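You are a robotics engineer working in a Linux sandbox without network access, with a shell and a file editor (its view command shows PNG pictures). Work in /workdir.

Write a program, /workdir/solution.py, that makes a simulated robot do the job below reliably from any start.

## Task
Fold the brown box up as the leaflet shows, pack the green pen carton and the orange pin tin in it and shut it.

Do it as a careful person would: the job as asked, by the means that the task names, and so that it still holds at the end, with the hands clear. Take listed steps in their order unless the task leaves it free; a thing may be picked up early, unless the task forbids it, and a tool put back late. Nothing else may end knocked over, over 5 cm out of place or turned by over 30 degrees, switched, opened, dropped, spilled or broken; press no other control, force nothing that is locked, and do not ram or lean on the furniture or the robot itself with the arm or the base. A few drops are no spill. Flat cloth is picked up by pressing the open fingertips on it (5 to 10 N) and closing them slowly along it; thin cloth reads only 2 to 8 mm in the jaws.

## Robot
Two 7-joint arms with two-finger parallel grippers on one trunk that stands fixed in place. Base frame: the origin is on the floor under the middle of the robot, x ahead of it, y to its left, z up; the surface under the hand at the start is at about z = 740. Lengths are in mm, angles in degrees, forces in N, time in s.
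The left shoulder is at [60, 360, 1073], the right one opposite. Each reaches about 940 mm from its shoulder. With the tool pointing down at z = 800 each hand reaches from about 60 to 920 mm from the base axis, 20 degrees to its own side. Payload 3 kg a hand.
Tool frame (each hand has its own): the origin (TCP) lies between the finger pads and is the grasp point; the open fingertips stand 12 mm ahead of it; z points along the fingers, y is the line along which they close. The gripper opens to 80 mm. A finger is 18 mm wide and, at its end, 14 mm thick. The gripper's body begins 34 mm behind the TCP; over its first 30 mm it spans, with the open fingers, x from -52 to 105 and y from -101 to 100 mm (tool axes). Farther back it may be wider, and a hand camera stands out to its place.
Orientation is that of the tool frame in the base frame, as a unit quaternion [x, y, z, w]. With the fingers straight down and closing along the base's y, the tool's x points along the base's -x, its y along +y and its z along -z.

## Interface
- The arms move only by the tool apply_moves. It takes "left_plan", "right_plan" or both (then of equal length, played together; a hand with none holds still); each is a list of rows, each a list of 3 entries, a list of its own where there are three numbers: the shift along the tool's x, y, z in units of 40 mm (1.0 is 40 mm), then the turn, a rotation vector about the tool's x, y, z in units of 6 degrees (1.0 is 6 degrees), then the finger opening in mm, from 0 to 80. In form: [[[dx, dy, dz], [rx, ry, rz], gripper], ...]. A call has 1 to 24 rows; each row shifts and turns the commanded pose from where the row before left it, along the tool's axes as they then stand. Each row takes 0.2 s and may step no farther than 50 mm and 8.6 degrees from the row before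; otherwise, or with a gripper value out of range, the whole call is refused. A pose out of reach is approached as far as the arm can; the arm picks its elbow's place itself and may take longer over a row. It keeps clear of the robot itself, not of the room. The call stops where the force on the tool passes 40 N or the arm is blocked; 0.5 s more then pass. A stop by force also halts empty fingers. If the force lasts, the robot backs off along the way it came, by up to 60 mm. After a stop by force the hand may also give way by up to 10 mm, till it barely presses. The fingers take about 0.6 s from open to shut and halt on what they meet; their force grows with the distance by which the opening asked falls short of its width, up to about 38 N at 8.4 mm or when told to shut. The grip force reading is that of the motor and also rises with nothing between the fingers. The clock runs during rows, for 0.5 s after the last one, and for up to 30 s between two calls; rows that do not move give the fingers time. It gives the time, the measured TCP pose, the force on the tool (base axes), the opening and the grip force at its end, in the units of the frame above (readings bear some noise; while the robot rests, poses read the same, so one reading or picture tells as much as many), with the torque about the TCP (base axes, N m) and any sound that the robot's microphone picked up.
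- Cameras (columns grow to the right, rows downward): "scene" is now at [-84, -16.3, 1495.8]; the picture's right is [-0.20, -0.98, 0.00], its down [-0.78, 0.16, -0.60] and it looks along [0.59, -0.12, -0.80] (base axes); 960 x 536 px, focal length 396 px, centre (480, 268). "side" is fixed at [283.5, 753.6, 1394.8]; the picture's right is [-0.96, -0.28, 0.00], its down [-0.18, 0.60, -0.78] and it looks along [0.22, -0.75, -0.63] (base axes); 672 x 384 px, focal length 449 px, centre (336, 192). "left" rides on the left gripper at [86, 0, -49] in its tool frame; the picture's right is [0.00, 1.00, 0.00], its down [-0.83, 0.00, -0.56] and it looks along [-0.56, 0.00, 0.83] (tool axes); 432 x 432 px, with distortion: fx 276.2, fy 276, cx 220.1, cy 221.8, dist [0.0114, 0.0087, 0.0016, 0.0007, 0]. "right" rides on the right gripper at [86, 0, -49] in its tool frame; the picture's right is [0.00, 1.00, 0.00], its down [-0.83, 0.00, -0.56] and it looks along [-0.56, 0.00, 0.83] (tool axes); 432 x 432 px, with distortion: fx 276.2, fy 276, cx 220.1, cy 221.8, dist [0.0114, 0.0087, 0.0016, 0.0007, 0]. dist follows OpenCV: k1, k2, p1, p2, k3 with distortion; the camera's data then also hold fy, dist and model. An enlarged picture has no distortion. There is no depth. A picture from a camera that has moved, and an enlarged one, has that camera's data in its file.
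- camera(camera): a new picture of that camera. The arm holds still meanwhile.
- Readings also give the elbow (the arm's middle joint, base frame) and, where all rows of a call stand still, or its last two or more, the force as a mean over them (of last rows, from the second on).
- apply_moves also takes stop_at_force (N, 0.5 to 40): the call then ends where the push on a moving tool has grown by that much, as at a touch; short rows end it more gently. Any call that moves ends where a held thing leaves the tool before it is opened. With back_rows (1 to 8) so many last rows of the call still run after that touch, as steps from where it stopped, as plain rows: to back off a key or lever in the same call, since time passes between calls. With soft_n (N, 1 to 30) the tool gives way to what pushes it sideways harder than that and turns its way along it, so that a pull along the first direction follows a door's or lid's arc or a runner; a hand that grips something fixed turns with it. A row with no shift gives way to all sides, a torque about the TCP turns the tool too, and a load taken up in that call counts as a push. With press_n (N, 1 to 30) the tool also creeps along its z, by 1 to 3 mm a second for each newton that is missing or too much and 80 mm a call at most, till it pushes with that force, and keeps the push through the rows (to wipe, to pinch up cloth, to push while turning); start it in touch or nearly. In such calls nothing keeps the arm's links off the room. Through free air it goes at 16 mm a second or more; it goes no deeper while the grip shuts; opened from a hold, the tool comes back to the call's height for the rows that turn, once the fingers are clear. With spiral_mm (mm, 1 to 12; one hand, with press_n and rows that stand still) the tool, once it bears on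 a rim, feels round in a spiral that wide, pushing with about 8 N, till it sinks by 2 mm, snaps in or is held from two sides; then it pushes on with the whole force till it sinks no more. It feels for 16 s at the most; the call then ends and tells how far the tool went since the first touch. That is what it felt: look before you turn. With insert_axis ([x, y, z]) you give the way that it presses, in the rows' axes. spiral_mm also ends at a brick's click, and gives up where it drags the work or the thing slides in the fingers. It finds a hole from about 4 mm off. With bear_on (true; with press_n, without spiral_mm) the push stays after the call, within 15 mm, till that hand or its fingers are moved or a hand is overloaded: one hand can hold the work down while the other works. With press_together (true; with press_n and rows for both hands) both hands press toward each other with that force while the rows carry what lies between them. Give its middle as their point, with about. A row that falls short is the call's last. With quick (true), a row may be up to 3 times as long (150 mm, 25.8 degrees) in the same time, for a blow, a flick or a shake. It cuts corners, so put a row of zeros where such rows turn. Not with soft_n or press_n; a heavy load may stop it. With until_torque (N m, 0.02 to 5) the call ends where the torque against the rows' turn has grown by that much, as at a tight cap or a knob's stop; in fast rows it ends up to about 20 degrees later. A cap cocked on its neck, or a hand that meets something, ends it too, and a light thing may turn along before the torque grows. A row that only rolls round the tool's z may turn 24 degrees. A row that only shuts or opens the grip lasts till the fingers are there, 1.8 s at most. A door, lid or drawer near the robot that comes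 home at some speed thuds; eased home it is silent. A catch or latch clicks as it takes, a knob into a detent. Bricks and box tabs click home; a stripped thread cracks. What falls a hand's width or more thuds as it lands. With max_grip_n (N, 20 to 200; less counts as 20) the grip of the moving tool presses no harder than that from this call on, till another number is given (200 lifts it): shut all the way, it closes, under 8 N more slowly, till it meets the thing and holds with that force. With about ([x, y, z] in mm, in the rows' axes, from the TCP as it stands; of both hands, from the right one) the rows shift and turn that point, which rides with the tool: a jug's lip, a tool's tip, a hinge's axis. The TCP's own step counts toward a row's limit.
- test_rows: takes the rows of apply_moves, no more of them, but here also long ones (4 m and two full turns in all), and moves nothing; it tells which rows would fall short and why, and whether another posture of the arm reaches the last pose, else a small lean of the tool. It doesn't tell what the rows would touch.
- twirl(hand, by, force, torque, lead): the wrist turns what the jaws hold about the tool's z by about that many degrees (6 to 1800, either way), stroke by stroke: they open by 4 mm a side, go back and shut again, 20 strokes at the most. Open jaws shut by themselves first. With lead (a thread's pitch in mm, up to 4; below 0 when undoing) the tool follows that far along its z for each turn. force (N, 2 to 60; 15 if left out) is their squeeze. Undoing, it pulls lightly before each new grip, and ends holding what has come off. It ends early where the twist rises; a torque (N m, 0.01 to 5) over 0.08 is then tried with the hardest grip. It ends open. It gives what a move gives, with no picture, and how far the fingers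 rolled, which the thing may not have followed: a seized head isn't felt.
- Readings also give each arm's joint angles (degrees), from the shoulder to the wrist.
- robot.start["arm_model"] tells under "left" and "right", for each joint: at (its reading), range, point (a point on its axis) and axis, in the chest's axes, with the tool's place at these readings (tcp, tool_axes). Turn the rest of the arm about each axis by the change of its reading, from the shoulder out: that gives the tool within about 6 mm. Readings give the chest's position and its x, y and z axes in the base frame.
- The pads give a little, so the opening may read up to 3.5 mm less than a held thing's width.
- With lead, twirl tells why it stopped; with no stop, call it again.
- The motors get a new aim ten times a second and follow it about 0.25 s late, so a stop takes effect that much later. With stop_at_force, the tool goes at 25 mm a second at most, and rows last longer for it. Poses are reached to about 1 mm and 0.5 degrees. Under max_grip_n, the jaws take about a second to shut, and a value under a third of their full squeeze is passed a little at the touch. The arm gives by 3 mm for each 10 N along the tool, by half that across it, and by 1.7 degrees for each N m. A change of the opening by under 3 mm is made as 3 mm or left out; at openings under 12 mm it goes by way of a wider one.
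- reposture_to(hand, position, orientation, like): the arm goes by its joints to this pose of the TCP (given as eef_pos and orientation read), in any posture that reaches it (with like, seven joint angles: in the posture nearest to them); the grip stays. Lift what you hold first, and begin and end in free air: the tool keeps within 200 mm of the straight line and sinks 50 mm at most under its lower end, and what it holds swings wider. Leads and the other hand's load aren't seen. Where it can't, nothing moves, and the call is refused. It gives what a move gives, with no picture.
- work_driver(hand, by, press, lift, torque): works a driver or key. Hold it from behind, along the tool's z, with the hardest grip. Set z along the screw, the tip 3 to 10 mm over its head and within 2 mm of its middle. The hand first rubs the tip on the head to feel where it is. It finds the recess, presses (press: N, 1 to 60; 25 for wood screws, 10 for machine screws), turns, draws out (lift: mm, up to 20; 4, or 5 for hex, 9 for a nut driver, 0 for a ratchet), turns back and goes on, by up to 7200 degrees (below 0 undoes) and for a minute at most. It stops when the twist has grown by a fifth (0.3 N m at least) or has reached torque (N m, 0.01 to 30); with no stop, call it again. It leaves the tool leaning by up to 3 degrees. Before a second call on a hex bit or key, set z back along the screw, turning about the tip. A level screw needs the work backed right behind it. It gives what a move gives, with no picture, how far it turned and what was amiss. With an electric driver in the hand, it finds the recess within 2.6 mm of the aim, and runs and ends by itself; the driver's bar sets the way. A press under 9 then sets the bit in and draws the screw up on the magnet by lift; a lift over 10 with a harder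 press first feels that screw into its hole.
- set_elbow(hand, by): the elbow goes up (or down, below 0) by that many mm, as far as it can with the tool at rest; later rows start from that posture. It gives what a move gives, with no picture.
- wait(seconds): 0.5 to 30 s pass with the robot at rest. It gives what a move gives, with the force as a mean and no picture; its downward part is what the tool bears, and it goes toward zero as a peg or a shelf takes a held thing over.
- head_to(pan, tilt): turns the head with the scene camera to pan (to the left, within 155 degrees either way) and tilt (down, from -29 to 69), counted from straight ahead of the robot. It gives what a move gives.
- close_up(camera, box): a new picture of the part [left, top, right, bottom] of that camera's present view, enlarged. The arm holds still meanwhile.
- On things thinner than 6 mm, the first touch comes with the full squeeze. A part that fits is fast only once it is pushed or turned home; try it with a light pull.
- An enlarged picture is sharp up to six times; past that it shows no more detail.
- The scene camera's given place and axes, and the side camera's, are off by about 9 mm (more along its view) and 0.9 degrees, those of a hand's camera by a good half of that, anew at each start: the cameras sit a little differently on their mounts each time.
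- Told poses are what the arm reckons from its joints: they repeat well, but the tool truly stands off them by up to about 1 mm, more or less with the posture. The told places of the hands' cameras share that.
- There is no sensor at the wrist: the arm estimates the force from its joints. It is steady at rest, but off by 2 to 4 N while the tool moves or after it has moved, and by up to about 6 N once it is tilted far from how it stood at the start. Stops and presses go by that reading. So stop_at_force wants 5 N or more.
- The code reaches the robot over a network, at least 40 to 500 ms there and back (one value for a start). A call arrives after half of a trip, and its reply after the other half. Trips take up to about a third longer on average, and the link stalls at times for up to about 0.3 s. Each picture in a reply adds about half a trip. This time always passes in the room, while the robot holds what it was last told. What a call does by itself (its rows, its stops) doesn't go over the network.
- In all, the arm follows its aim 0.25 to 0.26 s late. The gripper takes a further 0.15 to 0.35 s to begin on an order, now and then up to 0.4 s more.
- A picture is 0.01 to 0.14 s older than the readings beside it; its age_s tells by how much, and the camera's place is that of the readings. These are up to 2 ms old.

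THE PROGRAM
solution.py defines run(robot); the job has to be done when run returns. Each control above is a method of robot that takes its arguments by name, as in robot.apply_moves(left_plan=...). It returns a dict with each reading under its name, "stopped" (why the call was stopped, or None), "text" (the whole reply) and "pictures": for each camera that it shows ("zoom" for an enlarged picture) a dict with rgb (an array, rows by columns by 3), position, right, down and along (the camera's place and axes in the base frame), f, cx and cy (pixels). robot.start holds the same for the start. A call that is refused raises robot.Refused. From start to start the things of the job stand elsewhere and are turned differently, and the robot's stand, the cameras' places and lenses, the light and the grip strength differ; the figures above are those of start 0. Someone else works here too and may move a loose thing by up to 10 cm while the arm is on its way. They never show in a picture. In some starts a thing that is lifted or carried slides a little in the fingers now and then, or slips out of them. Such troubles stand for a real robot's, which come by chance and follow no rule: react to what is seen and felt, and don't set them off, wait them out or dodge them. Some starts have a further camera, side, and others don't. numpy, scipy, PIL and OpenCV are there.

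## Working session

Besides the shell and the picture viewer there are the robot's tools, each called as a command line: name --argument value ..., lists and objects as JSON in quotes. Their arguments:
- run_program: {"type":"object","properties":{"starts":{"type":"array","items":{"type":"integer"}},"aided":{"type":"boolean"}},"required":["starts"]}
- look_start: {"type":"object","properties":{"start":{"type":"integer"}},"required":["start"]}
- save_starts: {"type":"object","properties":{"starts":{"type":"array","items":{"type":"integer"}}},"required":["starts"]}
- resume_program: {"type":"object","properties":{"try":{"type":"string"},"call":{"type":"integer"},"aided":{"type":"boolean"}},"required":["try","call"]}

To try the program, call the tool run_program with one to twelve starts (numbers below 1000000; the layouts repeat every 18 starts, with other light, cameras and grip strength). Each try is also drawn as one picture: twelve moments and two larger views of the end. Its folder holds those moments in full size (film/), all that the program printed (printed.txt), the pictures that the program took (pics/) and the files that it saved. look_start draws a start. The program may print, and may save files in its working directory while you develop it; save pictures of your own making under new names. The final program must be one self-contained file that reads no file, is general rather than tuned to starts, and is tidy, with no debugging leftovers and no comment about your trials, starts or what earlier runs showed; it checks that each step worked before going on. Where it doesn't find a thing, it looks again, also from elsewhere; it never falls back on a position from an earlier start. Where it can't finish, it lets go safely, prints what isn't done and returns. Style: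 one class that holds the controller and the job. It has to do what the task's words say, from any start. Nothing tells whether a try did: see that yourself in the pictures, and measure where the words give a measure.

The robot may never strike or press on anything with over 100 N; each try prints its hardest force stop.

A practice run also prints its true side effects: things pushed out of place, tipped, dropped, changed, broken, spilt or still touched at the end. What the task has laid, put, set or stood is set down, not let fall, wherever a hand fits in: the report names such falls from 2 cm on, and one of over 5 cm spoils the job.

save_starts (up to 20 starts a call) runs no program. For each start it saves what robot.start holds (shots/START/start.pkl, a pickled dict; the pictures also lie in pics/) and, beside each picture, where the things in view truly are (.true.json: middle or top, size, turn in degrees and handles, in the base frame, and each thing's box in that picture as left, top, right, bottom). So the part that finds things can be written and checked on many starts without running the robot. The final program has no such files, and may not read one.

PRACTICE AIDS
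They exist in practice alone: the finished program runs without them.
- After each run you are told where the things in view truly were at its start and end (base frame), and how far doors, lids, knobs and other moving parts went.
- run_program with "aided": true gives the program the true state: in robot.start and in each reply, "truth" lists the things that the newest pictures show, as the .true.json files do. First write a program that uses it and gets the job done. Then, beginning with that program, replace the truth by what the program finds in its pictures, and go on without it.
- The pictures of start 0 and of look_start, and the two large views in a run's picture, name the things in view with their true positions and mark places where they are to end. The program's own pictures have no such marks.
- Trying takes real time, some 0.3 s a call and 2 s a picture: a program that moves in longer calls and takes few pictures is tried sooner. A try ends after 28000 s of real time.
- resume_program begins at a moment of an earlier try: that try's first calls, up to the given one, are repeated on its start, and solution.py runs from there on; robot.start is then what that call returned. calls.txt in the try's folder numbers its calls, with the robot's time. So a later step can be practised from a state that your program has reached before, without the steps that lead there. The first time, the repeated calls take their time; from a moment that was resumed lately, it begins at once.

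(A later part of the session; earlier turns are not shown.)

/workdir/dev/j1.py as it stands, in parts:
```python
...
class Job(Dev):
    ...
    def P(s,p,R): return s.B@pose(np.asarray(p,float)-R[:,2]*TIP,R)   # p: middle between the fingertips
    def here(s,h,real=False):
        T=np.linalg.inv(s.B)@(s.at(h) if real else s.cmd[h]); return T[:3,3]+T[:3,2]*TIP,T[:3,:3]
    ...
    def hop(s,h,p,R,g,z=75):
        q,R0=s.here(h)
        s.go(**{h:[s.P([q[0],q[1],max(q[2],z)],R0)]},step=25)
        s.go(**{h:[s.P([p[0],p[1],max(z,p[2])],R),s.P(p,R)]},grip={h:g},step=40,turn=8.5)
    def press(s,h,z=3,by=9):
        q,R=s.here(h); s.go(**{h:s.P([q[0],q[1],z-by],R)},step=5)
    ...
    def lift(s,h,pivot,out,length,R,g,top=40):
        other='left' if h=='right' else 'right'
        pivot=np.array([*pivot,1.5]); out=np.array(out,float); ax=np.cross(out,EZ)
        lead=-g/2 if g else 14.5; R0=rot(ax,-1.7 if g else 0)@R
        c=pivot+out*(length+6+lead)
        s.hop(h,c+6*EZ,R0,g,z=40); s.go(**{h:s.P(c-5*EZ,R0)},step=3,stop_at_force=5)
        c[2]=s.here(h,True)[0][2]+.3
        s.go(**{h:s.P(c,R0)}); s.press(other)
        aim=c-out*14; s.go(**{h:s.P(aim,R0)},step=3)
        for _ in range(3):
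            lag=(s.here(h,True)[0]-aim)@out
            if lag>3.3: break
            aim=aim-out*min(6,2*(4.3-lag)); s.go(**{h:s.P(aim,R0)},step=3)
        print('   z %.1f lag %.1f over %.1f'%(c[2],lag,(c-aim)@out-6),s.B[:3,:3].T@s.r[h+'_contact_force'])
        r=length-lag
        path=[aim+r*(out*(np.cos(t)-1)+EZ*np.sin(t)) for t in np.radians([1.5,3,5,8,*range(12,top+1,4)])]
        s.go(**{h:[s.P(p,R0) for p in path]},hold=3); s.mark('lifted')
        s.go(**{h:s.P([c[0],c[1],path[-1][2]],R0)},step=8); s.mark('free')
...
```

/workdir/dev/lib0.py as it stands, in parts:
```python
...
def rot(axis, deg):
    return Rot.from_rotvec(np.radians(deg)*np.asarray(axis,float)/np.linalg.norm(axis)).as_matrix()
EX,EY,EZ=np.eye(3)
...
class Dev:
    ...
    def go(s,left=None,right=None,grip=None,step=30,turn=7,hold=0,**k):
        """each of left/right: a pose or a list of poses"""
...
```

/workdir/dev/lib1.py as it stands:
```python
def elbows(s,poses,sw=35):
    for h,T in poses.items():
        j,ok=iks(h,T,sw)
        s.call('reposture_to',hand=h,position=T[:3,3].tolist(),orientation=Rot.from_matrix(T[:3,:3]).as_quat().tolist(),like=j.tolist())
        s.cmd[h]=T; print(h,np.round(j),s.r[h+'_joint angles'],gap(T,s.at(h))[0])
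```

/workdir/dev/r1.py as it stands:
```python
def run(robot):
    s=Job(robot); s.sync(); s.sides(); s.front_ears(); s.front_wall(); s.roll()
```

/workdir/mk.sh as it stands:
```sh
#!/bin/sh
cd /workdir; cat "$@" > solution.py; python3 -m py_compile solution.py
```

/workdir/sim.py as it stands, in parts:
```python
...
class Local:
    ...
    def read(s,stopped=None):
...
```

run_program --starts '[5]' --aided true

```text
start 5: the program ran to its end; ended at 263 s after 158 calls; force stops 10, the hardest at 40 N; side effects: sbox back is still touched; picture: runs/023_start5/film.png
truly, at the start (base frame, mm): brown box middle [493.0, 136.0, 742.0], turned 8.0 degrees; green pen carton middle [496.0, -169.0, 749.0], turned 150.0 degrees; brown box inside top [493.0, 138.0, 743.0], turned 8.0 degrees; orange pin tin middle [679.0, -115.0, 749.0], turned -70.0 degrees; brown box inner wall middle [518.0, -33.0, 742.0], turned to 0.0 degrees (shut 90.0, open 0.0); brown box wall top middle [513.0, -3.0, 742.0], turned to -0.0 degrees (shut 90.0, open 0.0); brown box back wall middle [477.0, 244.0, 742.0], turned to -0.1 degrees (shut 90.0, open 0.0); brown box right back ear middle [595.0, 260.0, 742.0], turned to -0.0 degrees (shut 90.0, open 0.0); brown box right side middle [611.0, 154.0, 742.0], turned to -0.0 degrees (shut 90.0, open 0.0); brown box front wall middle [509.0, 28.0, 742.0], turned to 0.0 degrees (shut 90.0, open 0.0); brown box right front ear middle [626.0, 47.0, 742.0], turned to 0.0 degrees (shut 90.0, open 0.0); brown box lid middle [462.0, 347.0, 742.0], turned to 0.1 degrees (shut 90.0, open 0.0); brown box left front ear middle [391.0, 12.0, 742.0], turned to 0.0 degrees (shut 90.0, open 0.0); brown box right lid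 wing middle [568.0, 366.0, 742.0], turned to -0.0 degrees (shut 90.0, open 0.0); brown box left back ear middle [359.0, 225.0, 742.0], turned to -0.0 degrees (shut 90.0, open 0.0); brown box left side middle [375.0, 119.0, 742.0], turned to -0.0 degrees (shut 90.0, open 0.0)
truly, at the end (base frame, mm): brown box middle [595.0, 164.0, 741.0], turned 16.0 degrees; green pen carton middle [496.0, -169.0, 749.0], turned 150.0 degrees; brown box inside top [594.0, 166.0, 743.0], turned 16.0 degrees; orange pin tin middle [679.0, -115.0, 749.0], turned -70.0 degrees; brown box back wall middle [564.0, 269.0, 741.0], turned to -0.0 degrees (shut 90.0, open 0.0); brown box left side middle [480.0, 131.0, 742.0], turned to 1.3 degrees (shut 90.0, open 0.0); brown box left back ear middle [450.0, 234.0, 742.0], turned to 0.1 degrees (shut 90.0, open 0.0); brown box left front ear middle [511.0, 28.0, 742.0], turned to 0.0 degrees (shut 90.0, open 0.0); brown box right back ear middle [679.0, 301.0, 742.0], turned to 0.1 degrees (shut 90.0, open 0.0); brown box lid middle [535.0, 369.0, 741.0], turned to 0.0 degrees (shut 90.0, open 0.0); brown box right side middle [709.0, 198.0, 742.0], turned to 0.1 degrees (shut 90.0, open 0.0); brown box left lid wing middle [430.0, 342.0, 742.0], turned to 0.1 degrees (shut 90.0, open 0.0); brown box front wall middle [625.0, 59.0, 742.0], turned to 0.0 degrees (shut 90.0, open 0.0); brown box right lid wing middle [638.0, 403.0, 742.0], turned to 0.2 degrees (shut 90.0, open 0.0); brown box wall top middle [634.0, 30.0, 742.0], turned to -0.0 degrees (shut 90.0, open 0.0); brown box right front ear middle [739.0, 94.0, 742.0], turned to 0.2 degrees (shut 90.0, open 0.0)
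truly, parts that move: brown box inner wall turns from 90 (shut) to 0 (open) degrees: 0 at the start, 0 to 0 on the way, -0 at the end; brown box wall top turns from 90 (shut) to 0 (open) degrees: -0 at the start, -0 to -0 on the way, -0 at the end; brown box back wall turns from 90 (shut) to 0 (open) degrees: -0.1 at the start, -0.1 to 0 on the way, -0 at the end; brown box right back ear turns from 90 (shut) to 0 (open) degrees: -0 at the start, -0 to 0.1 on the way, 0.1 at the end; brown box right side turns from 90 (shut) to 0 (open) degrees: -0 at the start, -0 to 0.1 on the way, 0.1 at the end; brown box front wall turns from 90 (shut) to 0 (open) degrees: 0 at the start, 0 to 0 on the way, 0 at the end; brown box right front ear turns from 90 (shut) to 0 (open) degrees: 0 at the start, 0 to 0.3 on the way, 0.2 at the end; brown box lid turns from 90 (shut) to 0 (open) degrees: 0.1 at the start, 0 to 0.1 on the way, 0 at the end
left [-76.  35.  83. 139. -50.  48.  51.] [-76.2, 33.0, 82.2, 139.5, -47.5, 46.7, 49.5] 0.6099949189455635
right [-39.  35.  81. 138. -50.  49. -20.] [-38.8, 33.8, 81.0, 138.0, -48.1, 47.4, -20.6] 0.5775655382332999
pad1.7 z0 2.1 +0.3/5: lag3.4 z-0.2 F8,1 ->0.5 | +0.3/9: lag6.0 z-0.4 F14,2 ->6.8 | -0.7/5: lag4.6 z-0.3 F11,4 ->6.6 | -0.7/9: lag7.3 z-0.4 F17,6 ->6.7 | -2.0/5: lag4.4 z-0.4 F7,5 ->7.2 | -2.0/9: lag7.9 z-0.3 F18,7 ->6.9 rest 0.3
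pad4 z0 3.7 +0.3/5: lag2.6 z-0.2 F8,1 ->0.5 | +0.3/9: lag5.9 z-0.4 F14,1 ->6.6 | -0.7/5: lag4.8 z-0.5 F10,4 ->7.2 | -0.7/9: lag8.2 z-0.7 F19,3 ->7.2 | -2.0/5: lag5.0 z-0.6 F11,5 ->7.5 | -2.0/9: lag8.8 z-0.9 F21,5 ->7.5 rest 0.2
outer z0 -0.1 +0.3/5: lag2.5 z+0.5 F4,-1 ->7.4 | +0.3/9: lag5.0 z+0.5 F12,2 ->6.5 | -0.7/5: lag9.9 z+0.1 F-1,-0 ->1.3 | -0.7/9: lag1.5 z+0.0 F6,3 ->0.7 | -2.0/5: lag5.0 z+0.3 F-0,-0 ->1.3 | -2.0/9: lag2.1 z+0.1 F7,7 ->1.3 rest 1.3
outer-2 z0 0.6 +0.3/5: lag3.0 z-0.2 F6,0 ->7.7 | +0.3/9: lag5.2 z+0.4 F12,3 ->6.6 | -0.7/5: lag3.8 z-0.3 F10,4 ->6.8 | -0.7/9: lag5.9 z-0.1 F13,4 ->7.1 | -2.0/5: lag4.2 z-0.1 F9,6 ->7.9 | -2.0/9: lag7.0 z-0.3 F17,8 ->7.0 rest 0.3
outer+2 z0 0.6 +0.3/5: lag3.8 z-0.1 F7,0 ->6.5 | +0.3/9: lag5.6 z+0.3 F11,2 ->5.9 | -0.7/5: lag4.0 z-0.3 F8,4 ->7.2 | -0.7/9: lag7.4 z-0.2 F16,7 ->5.9 | -2.0/5: lag4.0 z-0.1 F8,6 ->7.4 | -2.0/9: lag7.4 z-0.0 F16,10 ->6.1 rest 0.4
xface z0 0.0 +0.3/5: lag3.9 z+0.0 F9,2 ->6.8 | +0.3/9: lag6.7 z+0.2 F17,5 ->5.4 | -0.7/5: lag5.1 z+0.3 F15,7 ->6.0 | -0.7/9: lag9.1 z+0.2 F1,0 ->1.3 | -2.0/5: lag0.5 z+0.2 F-2,1 ->0.4 | -2.0/9: lag5.9 z+0.1 F0,-0 ->0.0 rest 0.0
corner z0 0.3 +0.3/5: lag3.1 z+0.0 F7,2 ->6.6 | +0.3/9: lag5.7 z-0.3 F16,3 ->6.7 | -0.7/5: lag6.3 z-0.2 F1,0 ->0.8 | -0.7/9: lag12.2 z-0.2 F0,-1 ->1.3 | -2.0/5: lag9.4 z-0.4 F0,0 ->0.7 | -2.0/9: lag10.3 z-0.2 F-1,-0 ->1.3 rest 1.3
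```

```bash
cd /workdir; python - <<'EOF'
s=open('dev/j1.py').read()
a=s.index("        lead=-g/2 if g else 14.5; R0=");b=s.index("        r=length-lag")
s=s[:a]+'''        lead=-g/2 if g else 14.5; R0=rot(ax,-2)@R
        c=pivot+out*(length+5+lead); c[2]=(2 if g else .5)-1.5
        s.press(other); s.hop(h,c+6*EZ,R0,g,z=40)
        aim=c-out*13; s.go(**{h:[s.P(c,R0),s.P(aim,R0)]},step=3)
        for _ in range(3):
            lag=(s.here(h,True)[0]-aim)@out
            if lag>4.3: break
            aim=aim-out*min(6,1.5*(5.5-lag)); s.go(**{h:s.P(aim,R0)},step=3)
        print('   z %.1f lag %.1f over %.1f'%(s.here(h,True)[0][2]-c[2],lag,(c-aim)@out-5),s.B[:3,:3].T@s.r[h+'_contact_force'])
'''+s[b:]
open('dev/j1.py','w').write(s)
EOF
./mk.sh dev/lib0.py dev/kin.py dev/lib1.py dev/j1.py dev/r1.py
```

```text
(no output)
```

run_program --starts '[5]' --aided true

```text
start 5: the program ran to its end; ended at 170 s after 81 calls; force stops 2, the hardest at 40 N; side effects: sbox back is still touched; picture: runs/024_start5/film.png
truly, at the start (base frame, mm): brown box middle [493.0, 136.0, 742.0], turned 8.0 degrees; green pen carton middle [496.0, -169.0, 749.0], turned 150.0 degrees; brown box inside top [493.0, 138.0, 743.0], turned 8.0 degrees; orange pin tin middle [679.0, -115.0, 749.0], turned -70.0 degrees; brown box inner wall middle [518.0, -33.0, 742.0], turned to 0.0 degrees (shut 90.0, open 0.0); brown box wall top middle [513.0, -3.0, 742.0], turned to -0.0 degrees (shut 90.0, open 0.0); brown box back wall middle [477.0, 244.0, 742.0], turned to -0.1 degrees (shut 90.0, open 0.0); brown box right back ear middle [595.0, 260.0, 742.0], turned to -0.0 degrees (shut 90.0, open 0.0); brown box right side middle [611.0, 154.0, 742.0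], turned to -0.0 degrees (shut 90.0, open 0.0); brown box front wall middle [509.0, 28.0, 742.0], turned to 0.0 degrees (shut 90.0, open 0.0); brown box right front ear middle [626.0, 47.0, 742.0], turned to 0.0 degrees (shut 90.0, open 0.0); brown box lid middle [462.0, 347.0, 742.0], turned to 0.1 degrees (shut 90.0, open 0.0); brown box left front ear middle [391.0, 12.0, 742.0], turned to 0.0 degrees (shut 90.0, open 0.0); brown box right lid wing middle [568.0, 366.0, 742.0], turned to -0.0 degrees (shut 90.0, open 0.0); brown box left back ear middle [359.0, 225.0, 742.0], turned to -0.0 degrees (shut 90.0, open 0.0); brown box left side middle [375.0, 119.0, 742.0], turned to -0.0 degrees (shut 90.0, open 0.0)
truly, at the end (base frame, mm): brown box middle [468.0, 158.0, 741.0], turned 7.0 degrees; green pen carton middle [553.0, -146.0, 749.0], turned 151.0 degrees; brown box inside top [468.0, 160.0, 743.0], turned 7.0 degrees; orange pin tin middle [679.0, -115.0, 749.0], turned -70.0 degrees; brown box back wall middle [455.0, 267.0, 741.0], turned to -0.0 degrees (shut 90.0, open 0.0); brown box right back ear middle [573.0, 280.0, 742.0], turned to 0.2 degrees (shut 90.0, open 0.0); brown box right side middle [587.0, 173.0, 742.0], turned to 0.1 degrees (shut 90.0, open 0.0); brown box front wall middle [482.0, 50.0, 742.0], turned to 0.0 degrees (shut 90.0, open 0.0); brown box wall top middle [486.0, 19.0, 742.0], turned to -0.0 degrees (shut 90.0, open 0.0); brown box inner wall middle [490.0, -11.0, 742.0], turned to -0.0 degrees (shut 90.0, open 0.0); brown box left front ear middle [364.0, 37.0, 742.0], turned to -0.0 degrees (shut 90.0, open 0.0); brown box left side middle [350.0, 144.0, 742.0], turned to 0.3 degrees (shut 90.0, open 0.0); brown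 box lid middle [442.0, 370.0, 741.0], turned to -0.0 degrees (shut 90.0, open 0.0); brown box right lid wing middle [549.0, 387.0, 742.0], turned to 0.2 degrees (shut 90.0, open 0.0); brown box left back ear middle [337.0, 250.0, 742.0], turned to 0.1 degrees (shut 90.0, open 0.0); brown box right front ear middle [600.0, 67.0, 742.0], turned to 0.0 degrees (shut 90.0, open 0.0)
truly, parts that move: brown box inner wall turns from 90 (shut) to 0 (open) degrees: 0 at the start, 0 to 0 on the way, -0 at the end; brown box wall top turns from 90 (shut) to 0 (open) degrees: -0 at the start, -0 to -0 on the way, -0 at the end; brown box back wall turns from 90 (shut) to 0 (open) degrees: -0.1 at the start, -0.1 to 0 on the way, -0 at the end; brown box right back ear turns from 90 (shut) to 0 (open) degrees: -0 at the start, -0 to 0.3 on the way, 0.2 at the end; brown box right side turns from 90 (shut) to 0 (open) degrees: -0 at the start, -0 to 0.1 on the way, 0.1 at the end; brown box front wall turns from 90 (shut) to 0 (open) degrees: 0 at the start, 0 to 0 on the way, 0 at the end; brown box right front ear turns from 90 (shut) to 0 (open) degrees: 0 at the start, 0 to 0 on the way, 0 at the end; brown box lid turns from 90 (shut) to 0 (open) degrees: 0.1 at the start, 0 to 0.1 on the way, -0 at the end
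left [-79.  35.  85. 141. -50.  48.  52.] [-78.1, 32.6, 84.1, 141.1, -47.7, 46.5, 50.4] 0.41182799231111955
right [-39.  35.  81. 138. -50.  49. -20.] [-38.9, 33.7, 81.0, 138.1, -48.0, 47.2, -20.6] 0.5612798033285777
   z 1.2 lag 5.0 over 8.0 [-12.   -4.6   4.6]
#9 t=20.3 lifted 497,136 9.0 0 
#10 t=21.9 free 497,136 9.0 0 
     right at [-16.  -55.   37.3] cmd [-15.7 -55.   38. ] ang 0.2 F [-1.   0.2  0. ] open 80.0 0.0 
#14 t=35.5 over 497,136 9.0 0 
#17 t=40.9 side 497,136 9.0 0 
   z 1.3 lag 1.5 over 26.0 [ 4.2 -0.5  3.6]
#27 t=58.1 lifted 470,134 7.0 0 
#28 t=60.1 free 470,134 7.0 0 
     right at [ 16.3 -54.7  38. ] cmd [ 15.7 -55.   38. ] ang 0.2 F [ 0.7 -0.2  0.5] open 80.0 0.0 
#32 t=73.5 over 470,134 7.0 0 
#35 t=78.4 side 471,134 7.0 0 
#42 t=92.8 ear over 471,134 7.0 0 
#43 t=94.0 ear 471,134 7.0 0 
#47 t=104.5 ear over 471,134 7.0 0 
#48 t=105.8 ear 471,134 7.0 0 
   z 1.4 lag -0.4 over 26.0 [ 0.4 -4.8  3.6]
#60 t=129.3 lifted 468,159 7.0 0 
#61 t=131.5 free 468,159 7.0 0 
#65 t=141.5 stage 1 468,159 7.0 0 
#66 t=143.9 back 468,159 7.0 0 
#68 t=147.8 B -190 468,159 7.0 0 
#69 t=149.4 B -160 468,159 7.0 0 
#70 t=151.0 B -135 468,159 7.0 0 
#71 t=152.4 B -115 468,159 7.0 0 
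#72 t=153.6 B -100 468,159 7.0 0 
#73 t=155.0 B -84 468,159 7.0 0 
#74 t=156.8 g 48 468,159 7.0 0 
     right at [-25.  -66.   58.5] cmd [-25.  -66.4  57.4] ang 0.4 F [-0.5  1.  -0.5] open 48.4 0.1 
#75 t=159.0 g 41 468,159 7.0 0 
     right at [-24.9 -66.8  47.5] cmd [-25.  -67.1  46.9] ang 0.2 F [-1.2  0.6  0.6] open 40.6 0.2 
#76 t=161.2 g 30 468,158 7.0 0 
     right at [-25.3 -70.2  38.5] cmd [-25.  -70.4  37.8] ang 0.3 F [ 0.4 -0.  -1.1] open 30.4 0.2 
#77 t=163.2 g 20 468,158 7.0 0 
     right at [-25.3 -73.9  30.5] cmd [-25.  -74.   29.3] ang 0.3 F [-1.1  0.4  0.4] open 20.5 0.2 
#78 t=165.0 g 0 468,158 7.0 0 
     right at [-25.  -78.6  28.2] cmd [-25.  -79.   27.3] ang 0.3 F [-0.8  0.3  0. ] open 0.0 20.5 
#81 t=169.6 rolled 468,158 7.0 0
```

```bash
cd /workdir && ls && ls dev runs && cat dev/lib0.py && cat dev/lib1.py
```

```text
__pycache__
dev
loc.py
m0.png
m1.png
m2.png
mk.sh
mont.py
pics
runs
shots
sim.py
solution.py
start0
t1.py
t2.py
t3.py
t_geo.py
t_guard.py
t_list.py
t_post.py
t_rect.py
dev:
e1.py
e2.py
e3.py
e4.py
e5.py
e6.py
e7.py
e8.py
j1.py
kin.py
lib0.py
lib1.py
r1.py
r2.py

runs:
002_start6
003_start16
004_start16
005_start1
006_start1
007_start1
008_start1
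009_start16
010_start16
011_start16
012_start16
013_start0
014_start3
015_start0
016_start0
017_start0
018_start0
019_start0
020_start0
021_start0
022_start5
023_start5
024_start5
import numpy as np, time, pickle
from scipy.spatial.transform import Rotation as Rot
np.set_printoptions(precision=1, suppress=True, linewidth=200)
def rot(axis, deg):
    return Rot.from_rotvec(np.radians(deg)*np.asarray(axis,float)/np.linalg.norm(axis)).as_matrix()
EX,EY,EZ=np.eye(3)
DOWN=np.diag([-1.,1,-1])
def pose(p,R):
    T=np.eye(4);T[:3,:3]=R;T[:3,3]=p;return T
def between(A,B,s):
    w=Rot.from_matrix(A[:3,:3].T@B[:3,:3]).as_rotvec()
    return pose(A[:3,3]*(1-s)+B[:3,3]*s, A[:3,:3]@Rot.from_rotvec(w*s).as_matrix())
def gap(A,B):
    return np.linalg.norm(A[:3,3]-B[:3,3]), np.degrees(Rot.from_matrix(A[:3,:3].T@B[:3,:3]).magnitude())
HANDS=('left','right')
class Dev:
    def __init__(s,robot):
        s.robot=robot; s.r=robot.start; s.T={}; s.n=0
        s.cmd={h:s.at(h) for h in HANDS}; s.grip={h:float(np.clip(round(s.r[h+'_opening']),0,80)) for h in HANDS}
        s.note(s.r)
    def at(s,h): return pose(s.r[h+'_eef_pos'],Rot.from_quat(s.r[h+'_orientation']).as_matrix())
    def note(s,r):
        s.fresh=set()
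        for t in r.get('truth',[]) or []:
            s.T[t['name'].replace('brown box ','')]=t; s.fresh.add(t['name'].replace('brown box ',''))
    def call(s,name,**k):
        r=getattr(s.robot,name)(**k); s.n+=1
        if 'left_eef_pos' in r: s.r=r
        s.note(r)
        if name in('apply_moves','reposture_to','set_elbow'):
            x=[l for l in r['text'].split('\n') if l and not l.startswith(('t:','left_','right_','chest','head ','left joints','right joints','stopped in row','stops so far'))]
            if x: print('  !#%d'%s.n,' | '.join(x)[:300])
        return r
    def frame(s):
        b=s.T['brown box']; a=b['yaw']
        return pose([b['centre'][0],b['centre'][1],740],rot(EZ,a))
    def show(s,tag=''):
        b=s.T['brown box']
        print('#%d t=%.1f'%(s.n,s.r['t']),tag,'%.0f,%.0f'%tuple(b['centre'][:2]),b['yaw'],b['tilt'],' '.join(''.join(w[0] for w in k.split()).upper()+('' if k in s.fresh else '?')+'=%.0f'%t['now'] for k,t in s.T.items() if 'now' in t and abs(t['now'])>1))
    def hand(s,h,B=None):
        T=s.at(h); f=np.array(s.r[h+'_contact_force']); c=s.cmd[h]
        if B is not None: T=np.linalg.inv(B)@T; f=B[:3,:3].T@f; c=np.linalg.inv(B)@c
        print('    ',h,'at',T[:3,3],'cmd',c[:3,3],'ang %.1f'%gap(T,c)[1],'F',f,'open',s.r[h+'_opening'],s.r[h+'_gripper_force'],(s.r['stopped'] or '')[:60])
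    def go(s,left=None,right=None,grip=None,step=30,turn=7,hold=0,**k):
        """each of left/right: a pose or a list of poses"""
        P={h:(p if isinstance(p,list) else [p]) for h,p in(('left',left),('right',right)) if p is not None}
        if grip:
            s.grip.update(grip)
            for h in grip: P.setdefault(h,[s.cmd[h]])
        m=max(len(p) for p in P.values())
        cur={h:s.cmd[h] for h in P}; seq={h:[] for h in P}
        for i in range(m):
            tg={h:P[h][min(i,len(P[h])-1)] for h in P}
            n=max(max(int(np.ceil(max(d/step,a/turn)-1e-6)),1) for d,a in(gap(cur[h],tg[h]) for h in P))
            for h in P:
                seq[h]+=[between(cur[h],tg[h],(j+1)/n) for j in range(n)]; cur[h]=tg[h]
        for h in P: seq[h]+=[cur[h]]*hold
        N=len(seq[next(iter(P))])
        for i in range(0,N,24):
            plans={}
            for h in P:
                rows=[];c=s.cmd[h]
                for T in seq[h][i:i+24]:
                    D=np.linalg.inv(c)@T
                    rows.append([(D[:3,3]/40).tolist(),(Rot.from_matrix(D[:3,:3]).as_rotvec(degrees=True)/6).tolist(),float(s.grip[h])]); c=T
                plans[h+'_plan']=rows; s.cmd[h]=c
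            r=s.call('apply_moves',**plans,**k)
            if r['stopped']:
                for h in HANDS: s.cmd[h]=s.at(h)
                return r
        return r
    def zoom(s,cam,p,half=120):
        c=s.call('camera',camera=cam)['pictures'][cam] if cam in HANDS else s.robot.start['pictures'][cam]
        d=np.asarray(p)-c['position'];z=d@c['along'];u=d@c['right']/z*c['f']+c['cx'];v=d@c['down']/z*c['f']+c['cy'];w=half/z*c['f']
        H,W=c['rgb'].shape[:2]
        return s.call('close_up',camera=cam,box=[int(max(0,u-w)),int(max(0,v-w*H/W)),int(min(W,u+w)),int(min(H,v+w*H/W))])
def sweep(pivot,out,up,length,R,tip,angles,depth,preload=0):
    """poses (box frame) in which tool point `tip` (an edge of the finger) folds a panel"""
    pivot,out,up=map(lambda v:np.asarray(v,float),(pivot,out,up)); res=[]
    for i,a in enumerate(angles):
        Ri=R(a) if callable(R) else R; d=depth(a) if callable(depth) else depth; pl=preload(a) if callable(preload) else preload
        t=np.radians(a); u=out*np.cos(t)+up*np.sin(t); n=-out*np.sin(t)+up*np.cos(t)
        corner=pivot+u*(length-pl)-1.5*n; z=Ri[:,2]
        p=corner+z*d if z@n<0 else corner-u*d
        res.append(pose(p-Ri@np.asarray(tip,float),Ri))
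    return res
def elbows(s,poses,sw=35):
    for h,T in poses.items():
        j,ok=iks(h,T,sw)
        s.call('reposture_to',hand=h,position=T[:3,3].tolist(),orientation=Rot.from_matrix(T[:3,:3]).as_quat().tolist(),like=j.tolist())
        s.cmd[h]=T; print(h,np.round(j),s.r[h+'_joint angles'],gap(T,s.at(h))[0])
```

```bash
cd /workdir && cat dev/j1.py && cat dev/r1.py && cat runs/024_start5/calls.txt | cut -c1-220 | head -80
```

```text
ACROSS={'left':rot(EZ,-90)@DOWN,'right':rot(EZ,90)@DOWN}
ALONG=DOWN
TIP=12.3
class Job(Dev):
    def sync(s): s.B=s.frame()
    def P(s,p,R): return s.B@pose(np.asarray(p,float)-R[:,2]*TIP,R)   # p: middle between the fingertips
    def here(s,h,real=False):
        T=np.linalg.inv(s.B)@(s.at(h) if real else s.cmd[h]); return T[:3,3]+T[:3,2]*TIP,T[:3,:3]
    def mark(s,tag):
        s.show(tag)
        if type(s.robot).__name__=='Local': s.robot.snap(tag); s.robot.report()
    def hop(s,h,p,R,g,z=75):
        q,R0=s.here(h)
        s.go(**{h:[s.P([q[0],q[1],max(q[2],z)],R0)]},step=25)
        s.go(**{h:[s.P([p[0],p[1],max(z,p[2])],R),s.P(p,R)]},grip={h:g},step=40,turn=8.5)
    def press(s,h,z=3,by=9):
        q,R=s.here(h); s.go(**{h:s.P([q[0],q[1],z-by],R)},step=5)
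    def hold(s,h,x,y,R,g=80,z=3,by=9):
        s.hop(h,[x,y,z+8],R,g); s.press(h,z,by)
    def lift(s,h,pivot,out,length,R,g,top=40):
        other='left' if h=='right' else 'right'
        pivot=np.array([*pivot,1.5]); out=np.array(out,float); ax=np.cross(out,EZ)
        lead=-g/2 if g else 14.5; R0=rot(ax,-2)@R
        c=pivot+out*(length+5+lead); c[2]=(2 if g else .5)-1.5
        s.press(other); s.hop(h,c+6*EZ,R0,g,z=40)
        aim=c-out*13; s.go(**{h:[s.P(c,R0),s.P(aim,R0)]},step=3)
        for _ in range(3):
            lag=(s.here(h,True)[0]-aim)@out
            if lag>4.3: break
            aim=aim-out*min(6,1.5*(5.5-lag)); s.go(**{h:s.P(aim,R0)},step=3)
        print('   z %.1f lag %.1f over %.1f'%(s.here(h,True)[0][2]-c[2],lag,(c-aim)@out-5),s.B[:3,:3].T@s.r[h+'_contact_force'])
        r=length-lag
        path=[aim+r*(out*(np.cos(t)-1)+EZ*np.sin(t)) for t in np.radians([1.5,3,5,8,*range(12,top+1,4)])]
        s.go(**{h:[s.P(p,R0) for p in path]},hold=3); s.mark('lifted')
        s.go(**{h:s.P([c[0],c[1],path[-1][2]],R0)},step=8); s.mark('free')
    def arc(s,pivot,out,length,angles,R,lead,depth=12,preload=2):
        pivot=np.array([*pivot,1.5]); out=np.array(out,float); res=[]; a0=angles[0]
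        for a in angles:
            t=np.radians(a); u=out*np.cos(t)+EZ*np.sin(t); n=-out*np.sin(t)+EZ*np.cos(t)
            e=pivot+u*(length-preload*(a<60))-1.5*n
            e=e-depth*(EZ if a<90 else u); e[2]=max(e[2],4+(a-a0)*.65 if a<60 else 0)
            res.append(s.P(e+out*lead,R))
        return res
    def fold(s,h,pivot,out,length,R,top,g=80,dwell=5):
        lead=-g/2 if g else 14.5; out=np.array(out,float)
        s.hop(h,np.array([*pivot,4])+out*(length+6+lead),R,g,z=30)
        s.go(**{h:s.arc(pivot,out,length,list(range(8,top,7))+[top],R,lead)},step=8); s.hand(h,s.B); s.call('wait',seconds=dwell); s.mark('over')
        s.go(**{h:s.arc(pivot,out,length,list(range(top,65,-12)),R,lead,preload=0)},step=14)
    def sides(s):
        elbows(s,dict(left=s.P([45,150,150],ALONG),right=s.P([-110,-150,150],ACROSS['right'])))
        for k in(-1,1):
            s.hop('left',[-55*k,95,11],ALONG,80)
            s.lift('right',[k*91.5,0],k*EX,55.2,ACROSS['right'],80); s.sync()
            s.fold('right',[k*91.5,-55],k*EX,55.2,ACROSS['right'],148)
            s.hop('right',[120,-70,85],ACROSS['right'],80); s.mark('side')
    def ear(s,h,k,m,R,z=38,g=45):
        # path of the pushing finger's middle from the hinge: inward, toward the tray's middle
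        way=[(-32,-42),(-10,-44),(12,-44),(30,-38),(40,-26),(38,-10),(34,4),(28,18),(18,29),(4,34)]
        path=[s.P([k*(91.5-x-7.25-g/2),m*(78.3-y),z],R) for x,y in way+[(24,30),(42,10)]]
        s.hop(h,[k*(91.5-way[0][0]-7.25-g/2),m*(78.3-way[0][1]),z],R,g); s.go(**{h:path[:-2]},step=10,hold=4); s.mark('ear over')
        s.go(**{h:path[-2]},step=12); s.sync()
    def front_ears(s):
        s.hold('left',20,125,ALONG)
        for k in(-1,1): s.ear('right',k,-1,ACROSS['right']); s.mark('ear')

    def front_wall(s):
        s.hop('right',[20,-200,90],ALONG,0); s.hop('left',[48,85,11],ALONG,80)
        s.lift('right',[20,-141],-EY,55.3,ALONG,0,top=56)
        s.sync(); X=-25
        s.hop('right',[X,-200-14.5,6],ALONG,0,z=40)
        s.go(right=[s.P([X,y-14.5,z],ALONG) for y,z in[(-190,9),(-183,25),(-170,46),(-155,62),(-138,73),(-110,80),(-90,76)]],step=8,hold=8); s.mark('stage 1')
        s.go(right=[s.P([X,y-14.5,z],ALONG) for y,z in[(-138,73),(-185,70)]],step=15); s.mark('back'); s.sync()
    def roll(s):
        X=-25
        def cage(y,z,t,g):
            R=rot(EX,t)@ALONG; return s.P(np.array([X,y,z])+rot(EX,t)@EY*g/2,R)
        s.go(right=cage(-245,45,25,55),grip={'right':55})
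        for y,z in[(-190,50),(-160,45),(-135,30),(-115,30),(-100,35),(-84,40)]:
            s.go(right=cage(y,z,25,55),step=8); s.mark('B %d'%y)
        for z,t,g in[(37,22,48),(30,14,41),(24,6,30),(17,0,20),(15,0,0)]:
            s.go(right=cage(-84,z,t,max(g,10)),grip={'right':g},step=4,turn=2,hold=3); s.mark('g %d'%g); s.hand('right',s.B)
        s.go(grip={'right':24},hold=3); s.hop('right',[X,-78,85],ALONG,24); s.mark('rolled')
def run(robot):
    s=Job(robot); s.sync(); s.sides(); s.front_ears(); s.front_wall(); s.roll()
1 3.5 s reposture_to
2 6.7 s reposture_to
3 7.7 s apply_moves
4 9.5 s apply_moves
5 11.1 s apply_moves
6 12.1 s apply_moves
7 14.3 s apply_moves
8 16.5 s apply_moves
9 20.3 s apply_moves
10 21.9 s apply_moves
11 22.9 s apply_moves
12 24.5 s apply_moves
13 29.7 s apply_moves
14 35.5 s wait
15 37.7 s apply_moves
16 38.9 s apply_moves
17 40.9 s apply_moves
18 42.5 s apply_moves
19 44.4 s apply_moves
20 45.8 s apply_moves
21 46.8 s apply_moves
22 48.4 s apply_moves
23 50.6 s apply_moves
24 51.9 s apply_moves
25 53.0 s apply_moves
26 54.3 s apply_moves
27 58.1 s apply_moves
28 60.1 s apply_moves
29 61.1 s apply_moves
30 62.5 s apply_moves
31 67.7 s apply_moves
32 73.5 s wait
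33 75.7 s apply_moves
34 77.0 s apply_moves
35 78.4 s apply_moves
36 79.8 s apply_moves
37 81.4 s apply_moves
38 83.0 s apply_moves
39 84.0 s apply_moves
40 86.2 s apply_moves
41 91.8 s apply_moves
42 92.8 s apply_moves
43 94.0 s apply_moves
44 95.4 s apply_moves
45 97.9 s apply_moves
46 103.5 s apply_moves
47 104.5 s apply_moves
48 105.8 s apply_moves
49 107.0 s apply_moves
50 110.2 s apply_moves
51 111.8 s apply_moves
52 114.1 s apply_moves
53 115.7 s apply_moves
54 117.4 s apply_moves
55 118.8 s apply_moves
56 121.0 s apply_moves
57 122.2 s apply_moves
58 123.5 s apply_moves
59 124.7 s apply_moves
60 129.3 s apply_moves
61 131.5 s apply_moves
62 132.5 s apply_moves
63 133.8 s apply_moves
64 139.5 s apply_moves
65 141.5 s apply_moves
66 143.9 s apply_moves
67 145.5 s apply_moves
68 147.8 s apply_moves
69 149.4 s apply_moves
70 151.0 s apply_moves
71 152.4 s apply_moves
72 153.6 s apply_moves
73 155.0 s apply_moves
74 156.8 s apply_moves
75 159.0 s apply_moves
76 161.2 s apply_moves
77 163.2 s apply_moves
78 165.0 s apply_moves
79 167.0 s apply_moves
80 168.4 s apply_moves
```

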